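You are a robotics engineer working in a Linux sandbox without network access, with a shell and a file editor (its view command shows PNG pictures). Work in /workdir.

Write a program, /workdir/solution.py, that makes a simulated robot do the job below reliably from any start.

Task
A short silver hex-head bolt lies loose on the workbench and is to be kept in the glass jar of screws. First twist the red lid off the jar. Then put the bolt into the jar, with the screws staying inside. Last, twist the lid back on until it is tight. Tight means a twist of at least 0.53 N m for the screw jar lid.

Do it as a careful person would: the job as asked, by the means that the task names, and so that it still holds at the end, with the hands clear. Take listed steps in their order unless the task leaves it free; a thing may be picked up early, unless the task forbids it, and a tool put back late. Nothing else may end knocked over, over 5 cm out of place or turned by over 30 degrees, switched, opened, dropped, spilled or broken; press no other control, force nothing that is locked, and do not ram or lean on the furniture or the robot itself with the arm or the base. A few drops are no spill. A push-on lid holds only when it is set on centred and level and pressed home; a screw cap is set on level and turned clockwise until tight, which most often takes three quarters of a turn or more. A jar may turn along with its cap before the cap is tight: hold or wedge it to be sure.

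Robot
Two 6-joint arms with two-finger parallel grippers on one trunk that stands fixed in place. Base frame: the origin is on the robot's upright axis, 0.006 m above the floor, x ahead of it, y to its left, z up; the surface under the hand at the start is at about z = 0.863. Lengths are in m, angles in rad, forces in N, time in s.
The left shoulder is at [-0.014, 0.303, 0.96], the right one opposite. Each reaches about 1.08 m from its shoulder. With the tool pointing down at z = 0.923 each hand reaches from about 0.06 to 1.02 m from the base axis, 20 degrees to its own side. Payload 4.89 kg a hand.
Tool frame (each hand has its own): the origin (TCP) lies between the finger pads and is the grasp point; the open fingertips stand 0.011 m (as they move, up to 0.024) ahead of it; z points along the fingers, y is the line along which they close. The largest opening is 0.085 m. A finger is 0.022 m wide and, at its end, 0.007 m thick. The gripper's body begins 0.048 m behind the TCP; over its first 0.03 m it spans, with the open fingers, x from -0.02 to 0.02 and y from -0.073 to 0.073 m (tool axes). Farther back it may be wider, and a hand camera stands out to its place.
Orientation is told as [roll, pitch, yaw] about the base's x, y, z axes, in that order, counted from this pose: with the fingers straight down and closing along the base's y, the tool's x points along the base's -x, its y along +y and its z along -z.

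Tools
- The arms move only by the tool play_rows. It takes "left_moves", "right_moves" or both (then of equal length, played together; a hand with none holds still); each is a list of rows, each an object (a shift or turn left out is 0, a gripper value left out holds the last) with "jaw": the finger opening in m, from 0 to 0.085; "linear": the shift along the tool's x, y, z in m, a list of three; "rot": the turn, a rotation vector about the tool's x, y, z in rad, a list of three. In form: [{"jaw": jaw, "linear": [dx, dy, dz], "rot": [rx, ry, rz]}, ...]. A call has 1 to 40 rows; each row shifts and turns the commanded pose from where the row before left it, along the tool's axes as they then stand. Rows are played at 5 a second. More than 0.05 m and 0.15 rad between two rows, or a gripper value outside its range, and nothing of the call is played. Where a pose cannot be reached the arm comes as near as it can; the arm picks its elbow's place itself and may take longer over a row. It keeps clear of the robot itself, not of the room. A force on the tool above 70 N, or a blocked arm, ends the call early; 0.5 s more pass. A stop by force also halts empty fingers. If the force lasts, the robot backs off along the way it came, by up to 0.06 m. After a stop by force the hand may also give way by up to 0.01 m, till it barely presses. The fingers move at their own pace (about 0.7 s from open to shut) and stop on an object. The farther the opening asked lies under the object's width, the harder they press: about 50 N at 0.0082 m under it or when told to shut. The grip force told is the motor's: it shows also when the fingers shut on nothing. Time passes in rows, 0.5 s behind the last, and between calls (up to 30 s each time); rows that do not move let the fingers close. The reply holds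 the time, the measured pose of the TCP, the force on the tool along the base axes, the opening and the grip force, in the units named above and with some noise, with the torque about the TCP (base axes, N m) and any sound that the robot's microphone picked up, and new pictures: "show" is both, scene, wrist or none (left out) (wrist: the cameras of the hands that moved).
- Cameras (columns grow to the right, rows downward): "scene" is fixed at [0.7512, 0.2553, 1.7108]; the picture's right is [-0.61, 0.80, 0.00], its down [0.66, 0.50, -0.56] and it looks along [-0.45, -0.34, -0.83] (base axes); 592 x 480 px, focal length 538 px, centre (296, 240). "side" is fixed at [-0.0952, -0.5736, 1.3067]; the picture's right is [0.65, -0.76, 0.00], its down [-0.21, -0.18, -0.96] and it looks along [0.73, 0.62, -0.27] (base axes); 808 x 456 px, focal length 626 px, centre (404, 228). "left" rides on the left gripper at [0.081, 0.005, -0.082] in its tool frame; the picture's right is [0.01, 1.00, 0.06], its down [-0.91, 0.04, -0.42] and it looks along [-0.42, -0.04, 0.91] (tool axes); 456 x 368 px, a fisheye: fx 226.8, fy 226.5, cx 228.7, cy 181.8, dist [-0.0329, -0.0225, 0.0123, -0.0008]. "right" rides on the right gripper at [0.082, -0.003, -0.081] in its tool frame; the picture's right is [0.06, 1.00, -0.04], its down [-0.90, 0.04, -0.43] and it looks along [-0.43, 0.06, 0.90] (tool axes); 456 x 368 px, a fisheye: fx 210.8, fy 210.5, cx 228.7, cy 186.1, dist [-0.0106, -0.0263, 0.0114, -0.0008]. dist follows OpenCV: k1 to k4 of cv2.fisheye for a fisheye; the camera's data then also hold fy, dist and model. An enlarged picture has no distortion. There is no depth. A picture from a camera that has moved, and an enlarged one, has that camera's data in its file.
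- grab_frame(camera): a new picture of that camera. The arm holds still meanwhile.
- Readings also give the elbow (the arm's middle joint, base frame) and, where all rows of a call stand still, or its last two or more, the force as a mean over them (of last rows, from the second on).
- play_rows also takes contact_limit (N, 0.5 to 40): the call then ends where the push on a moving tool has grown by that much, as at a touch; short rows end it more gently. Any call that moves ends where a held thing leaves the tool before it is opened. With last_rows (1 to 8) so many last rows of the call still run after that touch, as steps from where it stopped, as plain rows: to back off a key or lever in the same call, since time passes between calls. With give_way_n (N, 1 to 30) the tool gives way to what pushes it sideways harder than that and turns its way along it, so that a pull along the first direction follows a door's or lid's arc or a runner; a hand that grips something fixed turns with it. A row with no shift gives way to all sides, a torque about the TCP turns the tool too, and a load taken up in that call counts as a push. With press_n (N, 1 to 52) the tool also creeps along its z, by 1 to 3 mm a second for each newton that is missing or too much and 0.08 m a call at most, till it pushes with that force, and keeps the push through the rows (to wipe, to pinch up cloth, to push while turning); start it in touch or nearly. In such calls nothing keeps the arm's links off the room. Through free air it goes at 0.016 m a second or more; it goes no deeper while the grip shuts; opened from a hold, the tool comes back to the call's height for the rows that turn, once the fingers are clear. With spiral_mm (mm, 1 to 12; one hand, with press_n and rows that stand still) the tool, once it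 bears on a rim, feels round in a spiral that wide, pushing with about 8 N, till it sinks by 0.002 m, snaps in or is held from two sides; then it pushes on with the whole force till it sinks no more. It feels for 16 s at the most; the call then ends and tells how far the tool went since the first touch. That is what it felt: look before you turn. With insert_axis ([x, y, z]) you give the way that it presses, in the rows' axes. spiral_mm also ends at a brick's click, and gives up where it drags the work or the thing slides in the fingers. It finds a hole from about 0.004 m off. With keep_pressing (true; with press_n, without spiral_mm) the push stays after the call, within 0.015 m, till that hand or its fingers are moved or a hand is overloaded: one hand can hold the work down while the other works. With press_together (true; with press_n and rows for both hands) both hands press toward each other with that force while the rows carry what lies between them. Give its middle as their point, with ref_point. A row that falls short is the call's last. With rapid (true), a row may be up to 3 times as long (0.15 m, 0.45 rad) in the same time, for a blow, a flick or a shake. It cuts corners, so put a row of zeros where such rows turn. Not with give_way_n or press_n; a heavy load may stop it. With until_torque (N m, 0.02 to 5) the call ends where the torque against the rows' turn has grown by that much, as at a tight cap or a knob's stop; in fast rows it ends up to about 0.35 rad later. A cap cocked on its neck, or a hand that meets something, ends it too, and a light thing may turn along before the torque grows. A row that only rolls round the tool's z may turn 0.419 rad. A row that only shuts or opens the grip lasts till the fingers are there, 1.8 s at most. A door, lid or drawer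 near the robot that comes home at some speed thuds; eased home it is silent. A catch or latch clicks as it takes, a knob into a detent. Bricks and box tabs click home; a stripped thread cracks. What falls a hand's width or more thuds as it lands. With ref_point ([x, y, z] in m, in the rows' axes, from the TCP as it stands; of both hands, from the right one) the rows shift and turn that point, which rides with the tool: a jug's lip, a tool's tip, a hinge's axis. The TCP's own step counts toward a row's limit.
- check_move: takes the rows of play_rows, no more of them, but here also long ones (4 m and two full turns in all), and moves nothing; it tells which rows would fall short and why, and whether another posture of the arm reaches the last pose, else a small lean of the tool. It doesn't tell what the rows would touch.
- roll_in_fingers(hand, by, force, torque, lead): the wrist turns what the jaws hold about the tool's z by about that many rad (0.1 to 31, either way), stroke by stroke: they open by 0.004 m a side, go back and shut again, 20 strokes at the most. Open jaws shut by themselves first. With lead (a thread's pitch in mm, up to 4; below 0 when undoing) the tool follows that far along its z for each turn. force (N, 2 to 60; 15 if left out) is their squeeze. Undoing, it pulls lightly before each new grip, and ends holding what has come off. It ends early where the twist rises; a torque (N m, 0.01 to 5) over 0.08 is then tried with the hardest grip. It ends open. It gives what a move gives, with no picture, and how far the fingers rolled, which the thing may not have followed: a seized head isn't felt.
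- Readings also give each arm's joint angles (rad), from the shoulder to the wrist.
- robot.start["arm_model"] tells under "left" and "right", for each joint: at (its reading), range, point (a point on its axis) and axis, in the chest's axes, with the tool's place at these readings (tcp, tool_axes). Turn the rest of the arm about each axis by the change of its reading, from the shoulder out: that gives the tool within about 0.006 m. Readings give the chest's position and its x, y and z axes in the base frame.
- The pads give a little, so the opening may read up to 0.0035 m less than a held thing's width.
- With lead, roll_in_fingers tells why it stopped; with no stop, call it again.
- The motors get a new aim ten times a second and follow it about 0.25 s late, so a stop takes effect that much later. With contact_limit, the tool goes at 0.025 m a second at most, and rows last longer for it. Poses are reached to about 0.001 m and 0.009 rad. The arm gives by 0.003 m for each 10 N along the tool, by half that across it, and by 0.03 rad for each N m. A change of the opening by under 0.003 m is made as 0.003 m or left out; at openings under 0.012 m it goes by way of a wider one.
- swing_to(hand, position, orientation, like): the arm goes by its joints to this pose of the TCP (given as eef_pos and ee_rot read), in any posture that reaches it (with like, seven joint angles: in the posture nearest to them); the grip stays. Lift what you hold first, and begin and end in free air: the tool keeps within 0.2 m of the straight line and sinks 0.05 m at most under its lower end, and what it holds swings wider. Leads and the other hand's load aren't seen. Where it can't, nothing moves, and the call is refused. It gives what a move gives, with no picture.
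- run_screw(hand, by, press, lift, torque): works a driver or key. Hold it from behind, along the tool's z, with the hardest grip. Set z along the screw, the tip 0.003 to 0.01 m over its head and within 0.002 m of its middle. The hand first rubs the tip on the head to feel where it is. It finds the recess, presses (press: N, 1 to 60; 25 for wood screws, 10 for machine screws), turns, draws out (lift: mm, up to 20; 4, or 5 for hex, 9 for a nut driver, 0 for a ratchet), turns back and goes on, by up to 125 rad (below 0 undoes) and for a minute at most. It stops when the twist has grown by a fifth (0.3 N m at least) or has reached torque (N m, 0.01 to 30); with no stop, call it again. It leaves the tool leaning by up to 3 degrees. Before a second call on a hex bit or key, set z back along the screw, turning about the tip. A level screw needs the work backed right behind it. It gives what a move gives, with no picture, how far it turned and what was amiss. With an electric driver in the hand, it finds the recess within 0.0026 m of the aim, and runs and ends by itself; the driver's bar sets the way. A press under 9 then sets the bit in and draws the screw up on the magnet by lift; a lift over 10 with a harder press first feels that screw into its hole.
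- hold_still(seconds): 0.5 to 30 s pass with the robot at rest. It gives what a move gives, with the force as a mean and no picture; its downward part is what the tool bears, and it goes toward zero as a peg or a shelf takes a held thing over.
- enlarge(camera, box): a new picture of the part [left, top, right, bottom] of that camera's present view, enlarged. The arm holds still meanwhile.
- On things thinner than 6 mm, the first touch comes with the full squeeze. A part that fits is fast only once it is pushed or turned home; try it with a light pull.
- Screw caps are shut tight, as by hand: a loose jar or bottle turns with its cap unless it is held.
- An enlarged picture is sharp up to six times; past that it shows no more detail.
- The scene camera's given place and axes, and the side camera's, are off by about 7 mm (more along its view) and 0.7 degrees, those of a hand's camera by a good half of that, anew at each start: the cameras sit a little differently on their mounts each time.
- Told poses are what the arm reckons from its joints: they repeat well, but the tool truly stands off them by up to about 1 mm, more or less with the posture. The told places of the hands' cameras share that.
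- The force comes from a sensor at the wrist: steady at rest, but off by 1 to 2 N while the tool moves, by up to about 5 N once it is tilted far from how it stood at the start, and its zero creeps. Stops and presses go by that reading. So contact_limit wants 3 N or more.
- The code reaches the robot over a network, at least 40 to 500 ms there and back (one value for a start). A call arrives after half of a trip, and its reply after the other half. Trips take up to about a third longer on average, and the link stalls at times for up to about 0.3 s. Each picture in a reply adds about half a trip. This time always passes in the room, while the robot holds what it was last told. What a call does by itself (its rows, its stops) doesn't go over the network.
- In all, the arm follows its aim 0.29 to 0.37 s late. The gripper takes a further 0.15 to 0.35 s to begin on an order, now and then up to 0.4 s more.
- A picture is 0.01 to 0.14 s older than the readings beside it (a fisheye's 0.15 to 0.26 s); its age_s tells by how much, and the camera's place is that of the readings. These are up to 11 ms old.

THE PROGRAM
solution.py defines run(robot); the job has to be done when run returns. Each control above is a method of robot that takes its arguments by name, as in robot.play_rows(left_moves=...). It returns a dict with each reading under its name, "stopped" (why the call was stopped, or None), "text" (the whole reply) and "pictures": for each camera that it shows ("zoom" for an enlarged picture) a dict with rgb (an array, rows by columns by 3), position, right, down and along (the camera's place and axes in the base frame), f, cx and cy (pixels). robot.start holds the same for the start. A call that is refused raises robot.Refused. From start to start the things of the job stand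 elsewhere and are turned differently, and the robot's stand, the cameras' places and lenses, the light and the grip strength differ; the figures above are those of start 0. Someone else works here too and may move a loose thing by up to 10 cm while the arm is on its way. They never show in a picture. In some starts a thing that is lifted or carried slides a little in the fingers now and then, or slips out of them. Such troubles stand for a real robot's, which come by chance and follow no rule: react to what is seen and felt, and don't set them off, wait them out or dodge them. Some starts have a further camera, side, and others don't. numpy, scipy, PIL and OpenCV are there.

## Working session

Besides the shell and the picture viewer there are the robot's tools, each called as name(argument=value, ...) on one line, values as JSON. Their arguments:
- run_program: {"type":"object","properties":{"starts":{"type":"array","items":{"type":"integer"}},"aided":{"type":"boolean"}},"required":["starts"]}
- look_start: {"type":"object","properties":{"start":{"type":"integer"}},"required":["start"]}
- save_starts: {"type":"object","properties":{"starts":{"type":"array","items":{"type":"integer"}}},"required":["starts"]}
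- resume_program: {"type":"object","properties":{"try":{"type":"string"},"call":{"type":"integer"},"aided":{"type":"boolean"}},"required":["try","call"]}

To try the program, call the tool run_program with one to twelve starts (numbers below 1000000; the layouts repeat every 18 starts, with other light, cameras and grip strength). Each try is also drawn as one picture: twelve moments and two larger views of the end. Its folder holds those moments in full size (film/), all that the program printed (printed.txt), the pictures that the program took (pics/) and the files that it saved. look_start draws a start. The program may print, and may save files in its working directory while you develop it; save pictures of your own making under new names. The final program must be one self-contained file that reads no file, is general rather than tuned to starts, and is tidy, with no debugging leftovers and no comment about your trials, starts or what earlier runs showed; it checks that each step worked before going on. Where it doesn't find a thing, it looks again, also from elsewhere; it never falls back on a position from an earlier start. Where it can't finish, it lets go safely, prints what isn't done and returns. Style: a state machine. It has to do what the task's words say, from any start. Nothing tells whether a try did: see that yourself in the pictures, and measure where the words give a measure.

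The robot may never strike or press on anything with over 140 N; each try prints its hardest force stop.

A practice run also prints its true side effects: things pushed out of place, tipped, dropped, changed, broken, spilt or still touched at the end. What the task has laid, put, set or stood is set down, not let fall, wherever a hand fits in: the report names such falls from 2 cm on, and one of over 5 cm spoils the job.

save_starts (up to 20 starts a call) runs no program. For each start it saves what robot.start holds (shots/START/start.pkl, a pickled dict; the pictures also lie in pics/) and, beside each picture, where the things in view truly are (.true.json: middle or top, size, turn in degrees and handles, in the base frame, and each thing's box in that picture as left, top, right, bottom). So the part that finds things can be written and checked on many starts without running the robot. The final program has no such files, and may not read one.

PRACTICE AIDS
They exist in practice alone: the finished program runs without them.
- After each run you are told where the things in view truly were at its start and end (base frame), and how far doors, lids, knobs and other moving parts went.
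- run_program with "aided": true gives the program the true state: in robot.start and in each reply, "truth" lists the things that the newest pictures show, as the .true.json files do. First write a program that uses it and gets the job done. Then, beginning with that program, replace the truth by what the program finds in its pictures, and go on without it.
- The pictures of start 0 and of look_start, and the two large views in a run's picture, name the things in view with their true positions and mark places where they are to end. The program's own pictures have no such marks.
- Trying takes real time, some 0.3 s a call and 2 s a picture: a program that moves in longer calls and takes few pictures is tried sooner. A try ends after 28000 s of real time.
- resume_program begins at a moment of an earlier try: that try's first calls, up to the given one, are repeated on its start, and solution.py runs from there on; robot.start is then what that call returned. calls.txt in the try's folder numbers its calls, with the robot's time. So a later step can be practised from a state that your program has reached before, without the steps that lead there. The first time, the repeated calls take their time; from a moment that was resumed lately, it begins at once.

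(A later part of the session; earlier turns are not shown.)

```bash
sed -n 520,1010p /workdir/solution.py
```

```text
            for step, seen in steps:
                strength = np.sum(np.minimum(step, 0.1)[i, j] * seen[i, j], axis=1) / (seen[i, j].sum(axis=1) + 15)
                score = score + maximum_filter1d(strength, 5) + 0.2 * strength
            score = score * (offsets < np.min(np.dot(on_bench, inward)))
            if score.max() > best[0]:
                best = (score.max(), inward, offsets[np.argmax(score)])
        return best[1:]

    def index(self, points):
        cells = np.round((np.asarray(points)[..., :2] - self.places[0, 0]) / self.CELL).astype(int)
        return tuple(np.moveaxis(np.clip(cells, 0, np.array(self.places.shape[:2]) - 1), -1, 0))

    def depth(self, points):
        """How far behind the front edge the points are."""
        return np.asarray(points)[..., :2] @ self.inward - self.edge

    def room(self, points):
        """How far the points are from other things, seen from above."""
        return self.gap[self.index(points)]


# ---------------------------------------------------------------- moving

class Hand:
    """One arm with its gripper and camera. It keeps track of the commanded pose, p and R."""

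    def __init__(self, robot, readings, side):
        self.robot, self.readings, self.side = robot, readings, side
        self.outward = 1.0 if side == "left" else -1.0
        self.kinematics = Kinematics(readings["arm_model"][side], np.array(readings["chest position"]), readings["chest axes"])
        self.p, self.R = self.measured()
        self.camera = self.R.T @ (np.array(readings["pictures"][side]["position"]) - self.p)
        self.camera_error = np.zeros(3)
        self.calibrated = False
        self.flip = 1
        self.load, self.load_width, self.load_balls = None, 0.0, []
        self.missed = []  # poses at which a grip came to nothing

    def read(self, name):
        return np.array(self.readings[f"{self.side}_{name}"], float)

    def measured(self):
        return self.read("eef_pos"), Rotation.from_euler("xyz", self.read("ee_rot")).as_matrix() @ DOWN

    @property
    def joints(self):
        return self.read("joint angles")

    @property
    def width(self):
        return float(self.read("gripper_width"))

    def holds(self, width, tolerance):
        """Whether the shut fingers are kept apart by something of that width."""
        return abs(self.width - width) < tolerance

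    def solve(self, p, R, flip=None):
        """Joint readings for a pose that keeps off the joints' ends, the singular postures and the shoulder, or None."""
        q = self.kinematics.inverse(p, R, flip or self.flip)
        if q is None or not 0.3 < q[3] < 2.73 or abs(math.sin(q[5])) < 0.35:
            return None
        spare = np.delete(np.minimum(q - self.kinematics.range[:, 0], self.kinematics.range[:, 1] - q), 2)
        return q if spare.min() > 0.04 else None

    def keeps_missing(self, p, R):
        return sum(np.linalg.norm(p - p1) < 0.03 and np.linalg.norm(turn_between(R, R1)) < 0.25 for p1, R1 in self.missed) > 1

    def raised(self, p, R, z):
        """A place over p at least z high, drawn in toward the shoulder if the reach needs it, and its joint readings or None."""
        inward = unit((self.kinematics.point[0] - p) * [1, 1, 0])
        for drawn_in in np.arange(0.0, 0.2, 0.02):
            place = at_height(p + drawn_in * inward, max(z, p[2]))
            q = self.kinematics.inverse(place, R, self.flip)
            if q is not None and q[3] > 0.25:
                return place, q
        return p, None

    def balls(self, q, jaw):
        """The hand, what it carries and the arm as balls (x, y, z, radius)."""
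        points, p, R = self.kinematics.forward(q)
        finger = np.array([[0, jaw / 2 + 0.005, 0.008, 0.012], [0, jaw / 2 + 0.008, -0.012, 0.014],
                           [0, jaw / 2 + 0.016, -0.030, 0.018], [0, 0.15 * jaw + 0.04, -0.050, 0.017],
                           [0, 0.08 * jaw + 0.05, -0.070, 0.017], [0, 0.015, -0.068, 0.024]])
        body = [[-0.04, 0, -0.102, 0.026], [self.camera[0], 0, self.camera[2] - 0.016, 0.021],
                [0, 0, -0.12, 0.043], [0, 0, -0.16, 0.043], [0, 0, -0.20, 0.045], [0, 0, -0.25, 0.055]]
        hand = np.array([*body, *finger, *(finger * [1, -1, 1, 1]), *(self.load_balls if self.load else [])])
        hand[:, :3] = p + hand[:, :3] @ R.T
        inboard = (points[1] - points[0]) * [1, 1, 0]
        links = [(points[4], points[5], 3, 0.058), (points[3], points[4], 9, 0.05), (points[3], points[3] + inboard, 3, 0.075),
                 (points[1], points[3] + inboard, 7, 0.065)]
        return np.vstack([hand] + [np.c_[np.linspace(a, b, n), np.full(n, radius)] for a, b, n, radius in links])

    def follow(self, poses, jaw=None, settle=0, **options):
        """Play one row for each pose. False if the hand didn't get to the last one."""
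        poses = list(poses) + [poses[-1]] * settle
        for first in range(0, len(poses), 40):
            part = [(self.p, self.R)] + poses[first:first + 40]
            rows = [{"linear": (R.T @ (p1 - p)).tolist(), "rot": turn_between(R, R1).tolist()}
                    for (p, R), (p1, R1) in zip(part, part[1:])]
            if jaw is not None:
                rows[0]["jaw"] = float(jaw)
            reply = self.robot.play_rows(**{f"{self.side}_moves": rows}, **options)
            self.readings.update(reply)
            fell_short = reply["stopped"] or np.linalg.norm(self.read("eef_pos") - part[-1][0]) > 0.012
            self.p, self.R = self.stopping_place(part, rows) if fell_short else part[-1]
            if self.load and ("left the tool" in str(reply["stopped"]) or not self.holds(self.load_width, 0.006)):
                raise Slipped(self.load)
            if fell_short:
                return False
        return True

    def stopping_place(self, poses, rows):
        """After a stop the commanded pose lies on the rows' way, as far along as the tool got."""
        here, axes = self.measured()
        way = [(p + R @ row["linear"] * s, R @ turn(np.multiply(row["rot"], s)))
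               for (p, R), row in zip(poses, rows) for s in np.linspace(0, 1, 11)]
        misses = [np.linalg.norm(p - here) + 0.1 * np.linalg.norm(R - axes) for p, R in way]
        return way[np.argmin(misses)] if min(misses) < 0.008 else (here, axes)

    def line_to(self, p, R, step):
        rotation = turn_between(self.R, R)
        count = max(1, math.ceil(np.linalg.norm(p - self.p) / step), math.ceil(np.linalg.norm(rotation) / 0.14))
        return [(self.p + (p - self.p) * s, self.R @ turn(rotation * s)) for s in np.arange(1, count + 1) / count]

    def move(self, p, R=None, step=0.03, **options):
        return self.follow(self.line_to(p, self.R if R is None else R, step), **options)

    def feel(self, p, limit=4.0):
        """Move gently; False if something is in the way."""
        return self.move(p, step=0.004, contact_limit=limit)

    def touch_down(self, lowest):
        """Sink slowly until something is touched; False if nothing is down to that height."""
        return not self.move(at_height(self.p, lowest), step=0.0015, contact_limit=3.0)

    def feel_round(self):
        """Bearing lightly on a rim, feel round in a spiral for the place where the load sinks."""
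        self.follow([(self.p, self.R)], settle=2, press_n=6.0, spiral_mm=6.0, insert_axis=(-UP @ self.R).tolist())
        self.p, self.R = self.measured()

    def rise(self, by, **options):
        return self.move(self.p + UP * by, step=0.015, **options)

    def catch_up(self):
        """Go on from the measured pose if it differs from the commanded one; True if it did."""
        here, axes = self.measured()
        off = np.linalg.norm(here - self.p) > 0.001 or np.linalg.norm(turn_between(axes, self.R)) > 0.008
        if off:
            self.p, self.R = here, axes
        return off

    def true_up(self, p, R):
        """At rest in free air near a pose, take out what is still missing."""
        self.p, self.R = p, R
        if self.catch_up():
            self.move(p, R, settle=2)

    def twist(self, angle, step, **options):
        """Turn clockwise about the tool's z, following the jar's thread."""
        parts = np.linspace(0, angle, math.ceil(abs(angle) / step) + 1)[1:]
        return self.follow([(self.p - UP * THREAD_LEAD * a, self.R @ turn([0, 0, a])) for a in parts], **options)

    def room_to_twist(self, sense, q=None):
        """How far the last joint lets the tool turn clockwise (sense 1) or the other way (sense -1)."""
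        k = self.kinematics
        roll = (self.joints if q is None else q)[6]
        return k.range[6, 1] - roll if sense * (k.axis[6] @ k.tool[:, 2]) > 0 else roll - k.range[6, 0]

    def set_jaw(self, opening):
        self.load = None
        self.follow([(self.p, self.R)], jaw=opening, settle=2)

    def ease_open(self):
        """Take the squeeze off by degrees, so that what was held stays where it stands, and open wide."""
        if self.read("grasp_force") > 10:
            for opening in self.width + np.array([-0.004, -0.0005, 0.003, 0.006]):
                self.set_jaw(min(opening, 0.085))
        self.set_jaw(0.085)

    def carry(self, thing, balls):
        self.load, self.load_width = thing, self.width
        self.load_balls = np.c_[(balls[:, :3] - self.p) @ self.R, balls[:, 3]]

    def swing(self, p, R, flip):
        """Go to a pose by the joints, which can also turn the wrist over."""
        q = self.kinematics.inverse(p, R, flip)
        orientation = Rotation.from_matrix(R @ DOWN).as_euler("xyz").tolist()
        self.readings.update(self.robot.swing_to(hand=self.side, position=p.tolist(), orientation=orientation, like=q.tolist()))
        self.p, self.R, self.flip = p, R, flip
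        self.follow([(p, R)])
        self.true_up(p, R)

    def picture(self):
        data = self.robot.grab_frame(camera=self.side)["pictures"][self.side]
        return View(self.side, data, self.R @ self.camera_error)


# ---------------------------------------------------------------- the workplace

class Workplace:
    """What is known of the bench and the things on it, and how the hands look and get about there."""

    YAWS = np.arange(36) * math.pi / 18

    def __init__(self, robot):
        self.robot = robot
        readings = dict(robot.start)
        self.hands = [Hand(robot, readings, side) for side in ("left", "right")]
        self.worker, self.holder = self.hands
        self.bench = BENCH_Z
        self.map = None
        self.jar = None       # the middle of its foot
        self.lid = None       # the middle of its top, while it lies on the bench
        self.upturned = False  # whether the lid's open side is up
        self.bolt = None      # while it is on the bench
        self.no_bolt_at = []  # places where a close look didn't show it
        self.bearing = None   # along which the holder points at the jar

    # -- keeping clear

    def over_jar(self, height, shift=0.0):
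        return at_height(self.jar, self.bench + height) + shift

    def obstacles(self, hand):
        """Balls for the other arm and the jar."""
        other = self.holder if hand is self.worker else self.worker
        balls = list(other.balls(other.joints, other.width))
        if self.jar is not None:
            balls += [[*self.over_jar(z), JAR_RADIUS + 0.002] for z in (0.015, 0.04, 0.06)]
            balls += [[*self.over_jar(0.09, 0.02 * heading(a)), 0.015] for a in self.YAWS[::4]]
        return np.array(balls)

    def loose_balls(self):
        """Balls for those of the bolt and the lid that are on the bench."""
        return np.vstack([balls(thing) for balls, thing in ((bolt_balls, self.bolt), (lid_balls, self.lid)) if thing is not None])

    def under_holder(self, balls):
        over = self.holder.balls(self.holder.joints, self.holder.width)
        over = over[over[:, 2] < self.bench + 0.2]
        return len(over) > 0 and gap_between(balls * [1, 1, 0, 1], over * [1, 1, 0, 1]) < 0.004

    def crowding(self, balls):
        """How far the balls reach into other things on the bench, or toward the wall and the room's sides."""
        worst = np.max(abs(balls[:, 1]) + balls[:, 3]) - 0.60
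        if self.map is not None:
            low = balls[balls[:, 2] - balls[:, 3] < self.bench + 0.08]
            worst = max(worst, np.max(self.map.depth(balls) + balls[:, 3]) - 0.40, *(low[:, 3] - self.map.room(low)))
        return max(worst, 0.0)

    def best_pose(self, hand, poses, jaw, cost, least_gap=0.012):
        """Of the poses that the hand can come down to past the jar and the other arm, the roomiest and cheapest."""
        others, rated = self.obstacles(hand), []
        for p, R in poses:
            q = hand.solve(p, R)
            if q is not None and not hand.keeps_missing(p, R):
                balls = hand.balls(q, jaw)
                gap = min(gap_between(balls + [0, 0, up, 0], others) for up in np.linspace(0, 0.13, 11))
                if gap >= least_gap:
                    rated.append((cost(q, balls) + 100 * self.crowding(balls) - 60 * min(gap, 0.04), p, R))
        best = min(rated, key=lambda r: r[0], default=[math.inf])
        return best[1:] if best[0] < math.inf else None

    @staticmethod
    def least_turn(hand):
        return lambda q, balls: 0.3 * abs(q[6] - hand.joints[6])

    def route(self, hand, p, R, z):
        """Poses up to the height z, across and down to p; the tool turns the way that its joints allow."""
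        (a, qa), (b, qb) = hand.raised(hand.p, hand.R, z), hand.raised(p, R, z)
        if qa is None or qb is None:
            return None
        shares = np.linspace(0, 1, 17)
        axes = [hand.kinematics.forward(qa + (qb - qa) * s)[2] for s in shares]
        rate = 16 * max(np.linalg.norm(turn_between(u, v)) for u, v in zip(axes, axes[1:]))
        step = 0.025 if hand.load else 0.04
        count = max(1, math.ceil(rate / 0.14), math.ceil(np.linalg.norm(b - a) / step))
        across = [(a + (b - a) * s, hand.kinematics.forward(qa + (qb - qa) * s)[2]) for s in np.arange(1, count) / count]
        up = [(x, hand.R) for x in np.linspace(hand.p, a, math.ceil(np.linalg.norm(a - hand.p) / step) + 1)[1:]]
        down = [(x, R) for x in np.linspace(b, p, math.ceil(np.linalg.norm(b - p) / step) + 1)]
        return up + across + down

    def travel(self, hand, p, R, jaw=None):
        """Bring a hand to a pose by the lowest route that is clear."""
        if jaw is not None and jaw < hand.width - 0.012:
            hand.set_jaw(jaw)
        hand.catch_up()
        others, opening, rated = self.obstacles(hand), jaw or hand.width, []
        for height in (0.05, 0.09, 0.14, 0.18, 0.23, 0.28, 0.34):
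            poses = self.route(hand, p, R, self.bench + height)
            postures = [hand.kinematics.inverse(*pose, hand.flip) for pose in poses or []]
            if poses and all(q is not None for q in postures):
                balls = np.array([hand.balls(q, opening) for q in postures])
                lowest = np.min(balls[..., 2] - balls[..., 3], axis=1)
                balls = balls.reshape(-1, 4)
                gap = gap_between(balls, others)
                if gap > 0 and lowest.min() >= min(self.bench, lowest[0], lowest[-1]):
                    rated.append((height + 20 * self.crowding(balls) - 20 * min(gap, 0.02), poses))
        if not rated:
            raise Stuck(f"the {hand.side} hand has no clear way")
        hand.follow(min(rated, key=lambda r: r[0])[1], jaw=jaw, settle=2)
        if hand.readings["stopped"] or np.linalg.norm(hand.p - p) > 0.04:
            raise Stuck(f"the {hand.side} arm was stopped on its way")
        hand.true_up(p, R)

    def rest_pose(self, hand):
        places = [np.array([0.36, hand.outward * y, self.bench + 0.33]) for y in (0.30, 0.35, 0.40, 0.45)]
        return next((p for p in places if self.jar is None or apart(p, self.jar) > 0.33), places[-1]), tool_axes(0.0)

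    # -- looking

    def pictures(self, hands):
        return [View("scene", self.robot.grab_frame(camera="scene")["pictures"]["scene"])] + [hand.picture() for hand in hands]

    def enlarged(self, view, place, half=0.06):
        pixels = view.project([place + half * heading(a) for a in self.YAWS])
        box = np.clip([pixels.min(0), pixels.max(0)], 0, view.size).round().astype(int)
        data = self.robot.enlarge(camera=view.name, box=box.ravel().tolist())["pictures"]["zoom"]
        return View(view.name, data, view.correction)

    def search(self, hands, find):
        """Apply find to new pictures, from where the hands are and then from elsewhere over the bench."""
        found = find(self.pictures(hands))
        for x, y in ((0.52, 0.28), (0.60, 0.05), (0.50, -0.12), (0.66, 0.34), (0.38, 0.32)):
            for hand in hands:
                if found is None:
                    place = np.array([x, hand.outward * y, self.bench + 0.28])
                    pose = self.best_pose(hand, [(place, tool_axes(a)) for a in self.YAWS], 0.085, lambda q, _: abs(q[6]), 0.04)
                    if pose:
                        self.travel(hand, *pose, jaw=0.085)
                        found = find(self.pictures(hands))
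        return found

    def spot_bolt(self, views):
        """Check the likely places in enlarged pictures; gives the first clear match for the bolt, else the best fair one."""
        if self.map is None:
            places = bolt_candidates(views, self.bench, lambda places: True)
        else:
            places = bolt_candidates(views, self.bench, lambda places: abs(self.map.depth(places) - 0.19) < 0.18)
            places += [self.over_jar(SHANK / 2, 0.062 * heading(a)) for a in self.YAWS[::6]]
        fair = [(0.68, None)]
        for place in places:
            seeing = [view for view in views if view.shows(view.project(place), 8)]
            seeing.sort(key=lambda view: -view.focal[0] * (view.position - place)[2] ** 3 / np.sum((view.position - place) ** 2) ** 2)
            for view in seeing[:2]:
                likeness, bolt = match_bolt(self.enlarged(view, place), place)
                likeness -= 0.08 * any(apart(bolt, empty) < 0.02 for empty in self.no_bolt_at)
                if likeness > 0.78 and not stands(bolt):
                    return bolt
                fair.append((likeness, bolt))
        return max(fair, key=lambda match: match[0])[1]

    def look_poses(self, hand, place):
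        """Poses that have the hand's camera straight above a place."""
        return [(at_height(place - R @ hand.camera, place[2] + LOOK_HEIGHT), R) for R in map(tool_axes, self.YAWS)]

    def measure(self, hand, fit, place, cost=None):
        """Look straight down on a thing. Gives what fit makes of it, or None, and the picture."""
        for _ in range(3):
            poses = self.look_poses(hand, place[:3])
            choices = (self.best_pose(hand, [(p + UP * extra, R) for p, R in poses], hand.width, cost or self.least_turn(hand))
                       for extra in (0.0, 0.06, 0.12))
            pose = next(filter(None, choices), None)
            if pose is None:
                raise Stuck(f"the {hand.side} hand can't get its camera over the place")
            self.travel(hand, *pose)
            view = self.enlarged(hand.picture(), place[:3])
            found = fit(view, place[:3])
            if found is None or apart(found, place) < 0.015:
                return found, view
            place = found
        return None, view

    def calibrate(self, hand, top):
        """Measure the lid with the hand turned three ways; the differences tell how its camera truly sits."""
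        hand.camera_error, rows, seen = np.zeros(3), [], []
        for roll in np.array([1.8, 0.0, -1.8]) * np.sign(hand.joints[6] or 1.0):
            top, _ = self.measure(hand, fit_circle, top, lambda q, _: 3 * abs(q[6] - roll))
            if top is None:
                return None
            rows.append(np.c_[np.eye(2), -hand.R[:2, :2]])
            seen.append(top[:2])
        rows, seen = np.vstack(rows), np.concatenate(seen)
        fit = np.linalg.solve(rows.T @ rows + np.diag([0, 0, 0.01, 0.01]), rows.T @ seen)
        if np.max(abs(rows @ fit - seen)) > 0.002 or np.linalg.norm(fit[2:]) > 0.016:
            return None
        hand.camera_error, hand.calibrated = np.array([*fit[2:], 0.0]), True
        return at_height(fit, top[2])

    # -- choosing grips and places

    def hold_pose(self, bearing, back=0.0, up=0.0):
        """The holder's pose with its fingers round the jar, pointing along bearing, camera on top."""
        p = self.over_jar(HOLD_HEIGHT + up) - (0.002 + back) * heading(bearing)
        return p, tool_axes(bearing + math.pi, math.pi / 2 - HOLD_DIP)

    def hold_bearings(self):
        """Bearings on which the holder can come at the jar, the best first."""
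        hand, loose, rated = self.holder, self.loose_balls(), []
        usual = -0.4 * hand.outward if self.bearing is None else self.bearing
        for bearing in -hand.outward * np.arange(-0.7, 1.3, 0.05):
            way = [hand.solve(*self.hold_pose(bearing, *offset), -1) for offset in ((0, 0), (HOLD_STANDOFF, 0), (HOLD_STANDOFF, 0.19))]
            if any(q is None for q in way):
                continue
            balls = np.vstack([hand.balls(q, 0.085) for q in way[:2]])
            cost = abs(bearing - usual) + 40 * self.crowding(balls) - 60 * min(gap_between(balls, loose), 0.055)
            cost += max(6 * max(q[3] - 2.55, 0) + 4 * max(0.7 - abs(math.sin(q[5])), 0) for q in way)
            rated.append((cost, bearing))
        return [bearing for _, bearing in sorted(rated)]

    def worker_reaches_jar(self, shift=0.0):
        poses = self.look_poses(self.worker, self.over_jar(LID_TOP, shift))[::3]
        return np.mean([self.worker.solve(*pose) is not None for pose in poses]) > 0.65

    def slide_is_free(self, shift):
        """Whether the holder can slide the jar by shift without meeting anything."""
        hand, gaps = self.holder, []
        for share in np.linspace(0, 1, 7):
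            q = hand.solve(hand.p + shift * share, hand.R)
            if q is None:
                return False
            balls = np.vstack([hand.balls(q, hand.width), [*self.over_jar(0.01, shift * share), JAR_RADIUS]])
            gaps.append([min(gap_between(balls, self.loose_balls()), 0.03), -self.crowding(balls + [0, 0, 0, 0.01])])
        return np.all(np.array(gaps) >= np.array(gaps[0]) - 1e-4)

    def free_slide(self):
        """The shortest slide along the bench's front strip that leaves the jar off the bolt and in the worker's reach, or None."""
        deepest = max(self.map.depth(self.jar), 0.12)
        for distance in np.arange(0.03, 0.36, 0.02):
            for shift in (distance * heading(a) for a in self.YAWS):
                if 0.07 <= self.map.depth(self.jar + shift) <= deepest and apart(self.jar + shift, self.bolt) > 0.1:
                    if self.worker_reaches_jar(shift) and self.slide_is_free(shift):
                        return shift
        return None

    def lid_pose(self, top, lean=0.0, least_gap=0.004):
        """The worker's pose for taking or leaving the lid on the bench, with a free view of it if that can be."""
        hand, others = self.worker, self.obstacles(self.worker)

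        def cost(q, balls):
            _, p, R = hand.kinematics.forward(q)
            sight = np.array([[*(p + R @ hand.camera * 0.6), 0.015]])
            off_bolt = 0.01 if self.bolt is None else min(gap_between(balls, bolt_balls(self.bolt)), 0.01)
            return -0.3 * hand.room_to_twist(1, q) - 100 * min(gap_between(sight, others), 0.02) - 300 * off_bolt

        poses = [(top + UP * (LID_GRIP + FINGER_HALF_WIDTH * lean), tool_axes(a, lean)) for a in self.YAWS]
        return None if self.under_holder(lid_balls(top)) else self.best_pose(hand, poses, LID_OPEN, cost, least_gap)

    def turning_poses(self, top):
        """The worker's poses for taking and leaving the lid in two quarter turns where it lies; None if there is no room."""
        def cost(q, balls):
            off_bolt = self.bolt is None or gap_between(balls, bolt_balls(self.bolt)) > 0.01
            return 0.0 if off_bolt and abs(q[6]) < 2.7 and self.crowding(balls) == 0 else math.inf

        for yaw in self.YAWS if self.map.depth(top) > 0.07 else []:
            poses = [(at_height(top + aside * heading(yaw), self.bench + height), tool_axes(yaw, np.sign(aside) * math.pi / 4))
                     for aside, height in ((0.005, 0.022), (-0.0145, 0.0355), (0.0145, 0.0355), (-0.005, 0.022))]
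            if all(self.best_pose(self.worker, [pose], LID_OPEN, cost) for pose in poses):
                return poses
        return None

    def low_pose(self, place, yaw, lean, width=SHANK):
        """The pose in which the fingers, closed to that width, just reach the bench on both sides of a place."""
        R = tool_axes(yaw, lean)
        p = place - R @ [-FINGER_HALF_WIDTH * lean / BOLT_LEAN, 0, fingertip(width)]
        return at_height(p, self.bench + FINGER_HALF_WIDTH * math.sin(lean) + fingertip(width) * math.cos(lean)), R

    def bolt_grip(self, bolt):
        """The worker's pose for lifting the bolt as it is, and the width gripped; None if there is no room.

        Close to the jar the hand leans away from it, or takes the bolt by its two ends.
        """
        middle = bolt[:3]
        if stands(bolt):
            tips = at_height(middle, self.bench + BOLT_LENGTH - BOLT_GRIP)
            ways = [(SHANK, [(tips + UP * FINGERTIP, tool_axes(a)) for a in self.YAWS])]
        else:
            holds = ((SHANK, middle + 0.004 * heading(bolt[3]), bolt[3]), (BOLT_LENGTH, middle, bolt[3] + math.pi / 2))
            ways = [(width, [self.low_pose(place, yaw + a, lean, width) for a in (0, math.pi)])
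                    for width, place, yaw in holds for lean in (0.0, 0.3, 0.6, 0.8)]

        def cost(q, balls):
            return abs(q[6] - self.worker.joints[6]) / 3 if self.off_lid(balls, bolt) else math.inf

        for width, poses in ways:
            pose = self.best_pose(self.worker, poses, width + PLAY, cost, 0.003)
            if pose and not self.under_holder(bolt_balls(bolt)):
                return pose, width
        return None

    def slanted_grip(self, bolt, least_gap=0.01):
        """Like bolt_grip, but taking the lying bolt's tip at a slant, so that it will hang head down from the upright hand."""
```

```bash
sed -n 1010,1320p /workdir/solution.py
```

```text
        """Like bolt_grip, but taking the lying bolt's tip at a slant, so that it will hang head down from the upright hand."""
        if stands(bolt):
            return None

        def cost(q, balls):
            low = balls[balls[:, 2] - balls[:, 3] < self.bench + 0.08]
            in_front = np.max(self.map.depth(low)) < max(0.18, self.map.depth(bolt) + 0.02)
            return 0.0 if in_front and self.off_lid(balls, bolt) and self.crowding(balls) == 0 else math.inf

        poses = [self.low_pose(bolt[:3] + 0.012 * heading(bolt[3]), bolt[3], BOLT_LEAN)]
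        pose = self.best_pose(self.worker, poses, SHANK + PLAY, cost, least_gap)
        return pose and (pose, SHANK)

    def off_lid(self, balls, bolt):
        """Whether the balls keep off the parked lid, unless the bolt itself has landed on that."""
        return apart(bolt, self.lid) < LID_RADIUS or gap_between(balls, np.array([[*(self.lid - UP * 0.04), 0.05]])) > 0

    def free_places(self, near, avoid):
        """Bare places on the bench's front strip in reach, the best first.

        They keep away from the jar, the holder and one more thing, and if they can from the way between that and the jar.
        """
        places = self.map.places[::4, ::4].reshape(-1, 2)
        depth = self.map.depth(places)
        cost = apart(places, near) + 2 * abs(depth - 0.11) + 8 * np.maximum(0.08 - self.map.room(places), 0)
        fit = (depth > 0.075) & (depth < 0.19) & (self.map.room(places) > 0.045)
        fit &= apart(places, self.worker.kinematics.point[0]) < 0.78
        for thing in [self.jar, self.jar - 0.1 * heading(self.bearing)] + ([] if avoid is None else [avoid]):
            fit &= apart(places, thing) > 0.11
        if avoid is not None:
            cost += 5 * np.maximum(0.08 - cdist(places, np.linspace(self.jar[:2], avoid[:2], 30)).min(axis=1), 0)
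        return [at_height(p, self.bench) for p in places[fit][np.argsort(cost[fit])]]

    def parking_pose(self):
        for place in self.free_places(self.jar, self.bolt):
            pose = self.lid_pose(place + UP * LID_HEIGHT, least_gap=0.025)
            if pose and (not self.upturned or self.turning_poses(place)):
                return pose
        raise Stuck("there is no free place to set things down")

    def laying_pose(self, grip, width):
        """Where to bring the grip so that the bolt lies well for the slanted one, and how it then lies."""
        for place in self.free_places(self.bolt, self.lid)[:240:4]:
            for angle in sorted(wrap(self.YAWS[::2]), key=abs):
                spin = turn(UP * angle)
                pose = (place + spin @ (grip[0] - at_height(self.bolt, self.bench)), spin @ grip[1])
                bolt = np.array([*place[:2], self.bolt[2], self.bolt[3] + angle])
                if self.best_pose(self.worker, [pose], width + PLAY, lambda q, _: 0.0):
                    if all(self.slanted_grip(bolt + [0, 0, 0, error], 0.025) for error in (0, -0.15, 0.15)):
                        return pose, bolt
        raise Stuck("there is no free place to take the bolt afresh")

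    def twisting_axes(self, sense, spare=0.3):
        """Tool axes over the jar that leave the wrist nearly a full turn in that sense, and spare the other way."""
        hand, p = self.worker, self.over_jar(LID_TOP + LID_GRIP)
        reached = [R for R in map(tool_axes, self.YAWS) if hand.solve(p, R) is not None]
        if not reached:
            raise Stuck("the jar's lid is out of reach")
        return min(reached, key=lambda R: abs(hand.room_to_twist(-sense, hand.solve(p, R)) - spare))


# ---------------------------------------------------------------- the state machine

class Job(Workplace):
    """Each state does one step, checks it and returns the next state."""

    MOST_VISITS, MOST_SLIPS = 10, 20

    def __init__(self, robot):
        super().__init__(robot)
        self.holder_at_jar = False
        self.slid = np.zeros(3)   # how far the jar has been slid from its place
        self.screws_alone = None  # how the open jar looks without the bolt
        self.bolt_let_go = False
        self.lid_as_taken = None  # how the lid sat in the fingers before it was lifted
        self.turned = 0.0         # how far the lid has been screwed on
        self.loosened = self.opened = self.bolt_inside = self.tight = False

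    def run(self):
        state, visits, slips = self.survey, Counter(), 0
        try:
            while state:
                visits[state.__name__] += 1
                if slips > self.MOST_SLIPS and state != self.recover:
                    raise Stuck("things keep slipping from the fingers")
                if visits[state.__name__] > self.MOST_VISITS:
                    raise Stuck(f"the step '{state.__name__.replace('_', ' ')}' keeps failing")
                try:
                    state = state()
                except Slipped:
                    state, visits, slips = self.recover, Counter(), slips + 1
            print("Done: the bolt is in the jar and the lid is tight.")
        except Exception as trouble:
            self.give_up(trouble)

    def survey(self):
        """Find the jar and the bolt, map the bench and share out the work."""
        views = []

        def find(pictures):
            views.extend(pictures)
            top = find_lid(pictures, self.bench + LID_TOP)
            self.jar = self.jar if top is None else at_height(top, self.bench)
            self.bolt = self.spot_bolt(pictures) if self.bolt is None else self.bolt
            return None if self.jar is None or self.bolt is None else True

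        self.jar = self.bolt = self.map = self.bearing = None
        if not self.search(self.hands, find):
            raise Stuck(f"the {'jar' if self.jar is None else 'bolt'} wasn't found")
        self.map = BenchMap(views, self.bench, self.jar, self.bolt)
        self.worker, self.holder = sorted(self.hands, key=lambda hand: (
            apart(self.bolt, hand.kinematics.point[0]) > 0.82, hand.outward * (self.jar[1] - self.bolt[1])))
        self.rest_worker()
        return self.measure_jar

    def measure_jar(self):
        """Take the jar's place with the holder's camera and its height with the holder's fingertips."""
        hand = self.holder
        top = self.calibrate(hand, self.over_jar(LID_TOP))
        if top is None:
            return self.start_over
        self.jar = at_height(top, self.bench)
        self.travel(hand, top + UP * (FINGERTIP + 0.035), hand.R, jaw=0.016)
        touched = hand.touch_down(top[2] + FINGERTIP - 0.03)
        bench = hand.read("eef_pos")[2] - FINGERTIP - LID_TOP
        hand.rise(0.1, jaw=0.085)
        if not touched or abs(bench - BENCH_Z) > 0.028:
            return self.start_over
        self.bench = bench
        self.bolt[2] = bench + SHANK / 2
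        return self.hold_jar

    def start_over(self):
        """The jar isn't where it was: clear the view and look afresh."""
        self.rest_holder()
        return self.look_into_jar if self.opened else self.survey

    def rest_holder(self):
        p, R = np.array([0.45, self.holder.outward * 0.3, self.bench + 0.33]), tool_axes(0.0)
        if self.holder.flip != 1:
            self.rest_worker()
            self.withdraw_holder()
            self.holder.swing(p, R, 1)
        self.travel(self.holder, *(self.rest_pose(self.holder) if self.opened else (p, R)), jaw=0.085)

    def make_room(self, thing):
        """Take the holder away for a while, so that the worker can get at something beside or under it."""
        if not self.holder_at_jar:
            raise Stuck(f"the {thing} lies where the fingers can't get at it")
        self.rest_holder()

    def hold_jar(self):
        """Grip the jar from the side; while it is shut, its lid shows on the way whether it is still there."""
        hand, top = self.holder, self.over_jar(LID_TOP)
        self.rest_worker()
        for bearing in self.hold_bearings()[:24:3]:
            try:
                hand.swing(*self.hold_pose(bearing, HOLD_STANDOFF, 0.19), -1)
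                break
            except self.robot.Refused:
                continue
        else:
            raise Stuck("the jar can't be gripped from the side")
        if not self.opened:
            seen = find_lid(self.pictures([hand]), top[2])
            if seen is not None and apart(seen, top) > 0.025:
                return self.start_over
        self.bearing, self.holder_at_jar = bearing, True
        hand.move(self.hold_pose(bearing, HOLD_STANDOFF, 0.1)[0])
        if not hand.feel(self.hold_pose(bearing, HOLD_STANDOFF)[0], 8.0):
            return self.start_over
        if not self.opened:
            seen = lid_from_the_side(hand.picture(), top)
            if seen is None or np.any(abs(hand.R.T @ (seen - top))[1:] > [0.006, 0.016]):
                return self.start_over
        if not hand.feel(self.hold_pose(bearing)[0], 8.0):
            return self.start_over
        hand.set_jaw(JAR_SHUT)
        if not hand.holds(2 * JAR_RADIUS, 0.006):
            return self.start_over
        if self.opened:
            return self.look_into_jar
        if not self.worker_reaches_jar():
            shift = self.free_slide()
            if shift is None:
                raise Stuck("the jar can't be brought into the reach of both hands")
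            self.slide_jar(shift)
        return self.unscrew

    def slide_jar(self, shift):
        hand, before = self.holder, self.holder.p
        arrived = any(hand.move(before + shift, step=0.005, contact_limit=15.0) for _ in range(2))
        moved = (hand.p - before) * [1, 1, 0]
        self.jar, self.slid = self.jar + moved, self.slid + moved
        if not arrived or not hand.holds(2 * JAR_RADIUS, 0.006):
            raise Stuck("the jar couldn't be slid along the bench")

    def unscrew(self):
        """Give the lid most of a turn anticlockwise and try with a light pull whether it is off."""
        hand, top = self.worker, self.over_jar(LID_TOP)
        top = self.measure(hand, fit_circle, top)[0] if hand.calibrated else self.calibrate(hand, top)
        if top is None:
            return self.unscrew
        self.jar = at_height(top, self.bench)
        self.travel(hand, top + UP * 0.04, self.twisting_axes(-1, 0.7 if self.loosened else 0.3), jaw=LID_OPEN)
        idle = hand.read("ft_torque")[2]
        if not self.grip_lid(top):
            return self.seek_lid if self.loosened else self.unscrew
        if self.loosened:
            if self.pull_lid():
                return self.park_lid
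            # A lid that has dropped back on the neck binds at the thread's start until it is turned in a little.
            hand.move(top + UP * LID_GRIP)
            hand.twist(0.45, 0.03, until_torque=0.3)
        hand.twist(-0.3, 0.03)
        self.loosened = True
        if abs(hand.read("ft_torque")[2] - idle) > 1.2:
            hand.twist(0.3, 0.03)
        else:
            hand.twist(0.15 - hand.room_to_twist(-1), 0.14, until_torque=0.6)
            if self.pull_lid():
                return self.park_lid
        self.leave_lid()
        return self.unscrew

    def pull_lid(self):
        """Pull lightly at the gripped lid; True if it comes off the jar."""
        hand = self.worker
        hand.carry("lid", lid_balls(hand.p - UP * LID_GRIP))
        off = hand.feel(hand.p + UP * 0.025, 6.0)
        self.opened |= off
        return off

    def grip_lid(self, top):
        """Feel down round the lid and close on it. If that fails the hand goes up again, empty."""
        hand = self.worker
        if hand.feel(top + UP * LID_GRIP):
            hand.set_jaw(LID_SHUT)
            if hand.holds(2 * LID_RADIUS, 0.005):
                return True
        self.leave_lid()
        return False

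    def leave_lid(self):
        self.worker.set_jaw(LID_OPEN)
        self.worker.rise(0.04)

    def lift(self, thing, balls):
        """Lift what the worker has gripped off the bench, and a little away from the jar."""
        hand = self.worker
        hand.carry(thing, balls)
        hand.move(hand.p + UP * 0.025 + 0.004 * unit((hand.p - self.jar) * [1, 1, 0]), step=0.01)

    def set_down(self, pose, opening):
        """Lower what the worker carries until it bears on the bench, and let go of it."""
        hand, (p, R) = self.worker, pose
        self.travel(hand, p + UP * 0.025, R)
        if not hand.touch_down(self.bench + FINGERTIP - 0.01):
            raise Stuck("the bench wasn't felt under the hand")
        hand.set_jaw(opening)
        hand.rise(0.04)

    def park_lid(self):
        pose = self.parking_pose()
        self.set_down(pose, LID_OPEN)
        self.lid = at_height(pose[0], self.bench + LID_HEIGHT)
        return self.look_into_jar

    def look_into_jar(self):
        """Measure the open mouth, and see whether the bolt has joined the screws and is still with them."""
        hand = self.worker
        ring, view = self.measure(hand, fit_circle, self.over_jar(RING_TOP), lambda q, _: abs(hand.room_to_twist(1, q) - 4.5))
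        if ring is None:
            return self.look_into_jar
        self.jar = at_height(ring, self.bench)
        contents = jar_contents(view, ring)
        if not self.bolt_let_go and not self.bolt_inside:
            self.screws_alone = contents
        elif bolt_was_added(self.screws_alone, contents):
            self.bolt_inside, self.bolt = True, None
        elif self.bolt_inside:
            self.bolt_inside, self.bolt = False, np.array([*self.over_jar(SHANK / 2), 0.0])
        self.bolt_let_go = False
        if hand.load:
            return self.seat_lid if self.bolt is None else self.park_lid
        if self.bolt is not None:
            return self.locate_bolt
        return self.take_lid if self.holder_at_jar else self.hold_jar

    def locate_bolt(self):
        """Measure how the bolt lies and choose the way to take it."""
        hand = self.worker
        wanted = hand.kinematics.inverse(at_height(self.bolt, self.bench + 0.1), tool_axes(np.nan_to_num(self.bolt[3])))
        bolt, _ = self.measure(hand, fit_bolt, self.bolt, None if wanted is None else lambda q, _: 0.3 * abs(q[6] - wanted[6]))
        if bolt is None:
            return self.seek_bolt
        self.bolt = bolt
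        if self.slanted_grip(bolt):
            return self.take_bolt
        if self.bolt_grip(bolt):
            return self.take_bolt if stands(bolt) else self.relay_bolt
        return self.free_bolt

    def free_bolt(self):
        """Take away what keeps the fingers from the bolt: the lid, the jar or the holder."""
        if LID_RADIUS < apart(self.bolt, self.lid) < 0.08:
            return self.take_lid
        shift = self.free_slide() if self.holder_at_jar and apart(self.bolt, self.jar) < 0.07 else None
        if shift is None:
            self.make_room("bolt")
        else:
```

```bash
sed -n 1320,1572p /workdir/solution.py
```

```text
        else:
            self.slide_jar(shift)
        return self.look_into_jar

    def seek_bolt(self):
        """The close look didn't show the bolt: it lies elsewhere, or the holder hides it from above."""
        self.no_bolt_at.append(self.bolt)
        self.bolt = self.search([self.worker], self.spot_bolt)
        if self.bolt is None:
            return self.look_into_jar
        if self.holder_at_jar and apart(self.bolt, np.array(self.no_bolt_at)).min() < 0.02:
            self.make_room("bolt")
            return self.look_into_jar
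        return self.locate_bolt

    def pinch_bolt(self, pose, width):
        """Feel down on both sides of the bolt, close on it and lift. False if that missed."""
        hand, (p, R) = self.worker, pose
        self.travel(hand, p + UP * 0.05, R, jaw=width + PLAY)
        if hand.feel(p + UP * 0.015):
            hand.touch_down(p[2] - (0.001 if stands(self.bolt) else 0.01))
        hand.rise(0.0007 + fingertip(width) - fingertip(width + PLAY))
        hand.set_jaw(max(width - 0.01, 0.0))
        if hand.holds(width + 0.003, 0.006):
            self.lift("bolt", bolt_balls(self.bolt))
            return True
        hand.missed.append(pose)
        hand.set_jaw(max(width, hand.width) + PLAY)
        hand.rise(0.03)
        return False

    def relay_bolt(self):
        """Lay the bolt where there is room for the slanted grip."""
        grip, width = self.bolt_grip(self.bolt)
        pose, laid = self.laying_pose(grip, width)
        if self.pinch_bolt(grip, width):
            self.set_down(pose, width + PLAY)
            self.bolt = laid
        return self.locate_bolt

    def take_bolt(self):
        grip = self.slanted_grip(self.bolt) or self.bolt_grip(self.bolt)
        return self.insert_bolt if self.pinch_bolt(*grip) else self.locate_bolt

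    def insert_bolt(self):
        """Reach into the mouth with the bolt hanging head down; let go with the head near the wall, so that it can lie flat."""
        hand = self.worker
        hand.rise(0.03)
        sideways = [tool_axes(self.bearing + a) for a in np.linspace(1.3, 2 * math.pi - 1.3, 15)]
        pose = self.best_pose(hand, [(self.over_jar(0.18), R) for R in sideways], SHANK, self.least_turn(hand), 0.0)
        if pose is None:
            raise Stuck("the jar's mouth is out of reach")
        above, R = pose
        self.travel(hand, above, R)
        for aside in (0.006, 0.012, 0.0):
            hand.move(self.over_jar(0.17, -aside * R[:, 0]))
            if hand.feel(self.over_jar(0.127, -aside * R[:, 0]), 3.0) and hand.feel(self.over_jar(0.113, -0.002 * R[:, 0]), 3.0):
                hand.touch_down(self.bench + 0.088)
                hand.feel(hand.p + 0.007 * R[:, 0], 3.0)
                hand.set_jaw(hand.width + 0.005)
                self.bolt_let_go = True
                hand.feel(hand.p + UP * 0.045, 10.0)
                hand.move(at_height(hand.p, above[2]))
                return self.look_into_jar
            hand.move(at_height(hand.p, above[2]))
        p, R = self.parking_pose()
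        self.set_down((p + UP * 0.04, R), SHANK + PLAY)
        self.bolt[:2] = p[:2]
        return self.look_into_jar

    def take_lid(self):
        """Lift the lid off the bench, to close the jar with it or to get it out of the way."""
        hand = self.worker
        top, view = self.measure(hand, fit_circle, self.lid)
        if top is None:
            return self.seek_lid
        self.lid, self.upturned = top, lid_is_upturned(view, top)
        if self.upturned and self.turning_poses(top):
            return self.turn_lid_over
        lean = 0.0 if self.holder_at_jar or self.lid_pose(top) else 0.2
        pose = self.lid_pose(top, lean)
        if pose is None:
            self.make_room("lid")
            return self.take_lid
        self.travel(hand, pose[0] + UP * 0.04, pose[1], jaw=LID_OPEN)
        if not self.grip_lid(pose[0] - UP * LID_GRIP):
            hand.missed.append(pose)
            return self.take_lid
        self.lid, self.lid_as_taken = None, self.lid_in_hand()
        self.lift("lid", lid_balls(top))
        return self.look_into_jar if self.holder_at_jar and self.bolt is None and not self.upturned else self.park_lid

    def turn_lid_over(self):
        """Stand the upturned lid on its edge, take it afresh from the other side and lay it down open side first."""
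        hand, top = self.worker, self.lid
        poses = self.turning_poses(top)
        self.travel(hand, poses[0][0] + UP * 0.04, poses[0][1], jaw=LID_OPEN)
        hand.missed.append(poses[0])
        for grip, release in (poses[:2], poses[2:]) if hand.feel(poses[0][0]) else ():
            hand.move(*grip, settle=1)
            hand.set_jaw(LID_SHUT)
            if not hand.holds(2 * LID_RADIUS, 0.005):
                break
            hand.carry("lid", lid_balls(top))
            hand.rise(0.03)
            hand.move(release[0] + UP * 0.025, release[1], settle=1)
            hand.touch_down(release[0][2] - 0.005)
            hand.set_jaw(LID_OPEN)
        self.leave_lid()
        return self.look_into_jar

    def seek_lid(self):
        """The lid isn't where it was: it may have fallen back on the jar, or lie anywhere on the bench."""
        hand = self.worker
        top, view = self.measure(hand, fit_circle, self.over_jar(LID_TOP + 0.007))
        if top is not None and find_lid([view], top[2]) is not None:
            return self.unscrew
        self.lid = self.search([hand], lambda views: find_lid(views, self.bench + LID_HEIGHT))
        if self.lid is None:
            raise Stuck("the lid wasn't found again")
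        self.opened = True
        return self.look_into_jar

    def lid_in_hand(self):
        hand = self.worker
        return lid_in_fingers(self.enlarged(hand.picture(), hand.p + hand.R[:, 2] * 0.015, 0.05), *hand.measured())

    def seat_lid(self):
        """Set the lid level on the neck, however it has slid in the fingers; it has to sink to the thread's start."""
        hand, shut, level = self.worker, self.over_jar(LID_TOP), self.twisting_axes(1)
        self.travel(hand, shut + UP * 0.05, level)
        now = self.lid_in_hand()
        slid = np.zeros(4) if now is None or self.lid_as_taken is None else now - self.lid_as_taken
        if np.any(abs(slid) > [0.012, 0.004, 0.015, 0.3]):
            return self.park_lid
        top, R = np.array([slid[0], 0.0, slid[2] + LID_GRIP]), level @ turn([0, -slid[3] * (abs(slid[3]) > 0.03), 0])

        def height():
            return (hand.p + hand.R @ top - shut)[2]

        hand.move(shut + UP * 0.025 - R @ top, R, step=0.01, settle=1)
        hand.touch_down(hand.p[2] - 0.03)
        if height() > 0.006:
            hand.touch_down(hand.p[2] - 0.015)
        if height() > 0.006:
            hand.feel_round()
        if not -0.003 < height() < 0.007 and hand.feel(at_height(hand.p, shut[2] + 0.05), 6.0):
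            return self.park_lid
        hand.set_jaw(LID_OPEN)
        hand.move(shut + UP * (0.0025 + LID_GRIP), level, settle=2)
        hand.true_up(hand.p, level)
        self.turned = 0.0
        return self.tighten

    def tighten(self):
        """Run the lid down its thread, then add twist in small steps until it is well past tight or the grip gives."""
        hand = self.worker
        idle, room, twists, home = hand.read("ft_torque")[2], hand.room_to_twist(1), [0.0], False
        hand.set_jaw(LID_SHUT)
        if not hand.holds(2 * LID_RADIUS, 0.005):
            self.leave_lid()
            return self.seek_lid
        hand.rise(-0.001)
        while not home and hand.room_to_twist(1) > 0.15:
            if len(twists) % 4 == 1 and max(twists[-4:]) < 0.1:
                hand.twist(hand.room_to_twist(1) - 0.1, 0.03, until_torque=0.2)
            hand.twist(0.015, 0.015, settle=2)
            twists.append(hand.read("ft_torque")[2] - idle)
            gives = len(twists) > 22 and max(twists[-22:]) < max(twists[:-22]) + 0.02
            home = twists[-1] >= TIGHTEN_TO or (gives and max(twists) > TIGHT)
        self.turned += room - hand.room_to_twist(1)
        if home or self.turned > 10:
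            self.leave_lid()
            # A lid that jams early is cocked; one that never tightens has missed the thread.
            self.tight = home and self.turned > 2.5
            return self.finish if self.tight else self.unscrew
        hand.set_jaw(LID_OPEN)
        hand.move(at_height(hand.p, self.bench + LID_TOP + LID_GRIP), hand.R @ turn([0, 0, -3.0]))
        return self.tighten

    def recover(self):
        """Something fell from the worker's fingers: let it come to rest, then find out where."""
        hand = self.worker
        fallen, hand.load = hand.load, None
        hand.rise(0.06, settle=5)
        hand.set_jaw(SHANK + PLAY)
        if fallen == "lid":
            return self.seek_lid
        lid = find_lid(self.pictures([hand]), self.bench + LID_HEIGHT)
        self.lid = self.lid if lid is None else lid
        self.bolt, self.bolt_let_go = np.array([*hand.p[:2], *self.bolt[2:]]), True
        return self.look_into_jar

    def let_go_of_jar(self):
        """Open the holder and back off by stages. False if the shut jar came along, and was gripped again and put back."""
        hand, start, top = self.holder, self.holder.p, self.over_jar(LID_TOP)
        hand.ease_open()
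        first = lid_from_the_side(hand.picture(), top) if self.tight or not self.opened else None
        for p in np.linspace(start, at_height(self.hold_pose(self.bearing, HOLD_STANDOFF)[0], start[2]), 4)[1:]:
            hand.move(p, step=0.012, settle=2)
            seen = None if first is None else lid_from_the_side(hand.picture(), top)
            if seen is not None and apart(seen, first) > 0.008 + 0.1 * apart(p, start):
                hand.feel(start + seen - first, 8.0)
                hand.set_jaw(JAR_SHUT)
                hand.feel(start, 15.0)
                return False
        return True

    def withdraw_holder(self):
        hand = self.holder
        if self.holder_at_jar:
            if not any(self.let_go_of_jar() for _ in range(self.MOST_VISITS)):
                hand.ease_open()
                raise Stuck("the jar keeps coming along with the open hand")
            hand.move(at_height(hand.p, self.bench + HOLD_HEIGHT + 0.19))
            self.holder_at_jar = False

    def put_jar_back(self):
        if self.holder_at_jar and self.slid.any():
            self.slide_jar(-self.slid)

    def rest_worker(self):
        self.travel(self.worker, *self.rest_pose(self.worker))

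    def finish(self):
        if not self.bolt_inside:
            raise Stuck("the bolt was seen neither in the jar nor on the bench")
        self.rest_worker()
        self.put_jar_back()
        self.withdraw_holder()
        top = find_lid(self.pictures([self.holder]), self.bench + LID_TOP)
        if top is None or apart(top, self.jar) > 0.05:
            raise Stuck("the shut jar isn't seen standing in its place")

    def give_up(self, trouble):
        """Put down whatever is carried, take the hands away and say what is left undone."""
        def unload():
            if self.worker.load:
                p, R = self.parking_pose()
                self.set_down((p + UP * 0.04, R), LID_OPEN)

        for step in (unload, self.rest_worker, self.put_jar_back, self.withdraw_holder):
            try:
                step()
            except Exception as more:
                self.worker.load = None
                print(f"While letting go: {more}")
        steps = (("twisting the lid off", self.opened), ("putting the bolt in", self.bolt_inside), ("tightening the lid", self.tight))
        print(f"Stopped because {trouble}. Not done: {', '.join(name for name, done in steps if not done) or 'tidying up'}.")


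def run(robot):
    Job(robot).run()
```

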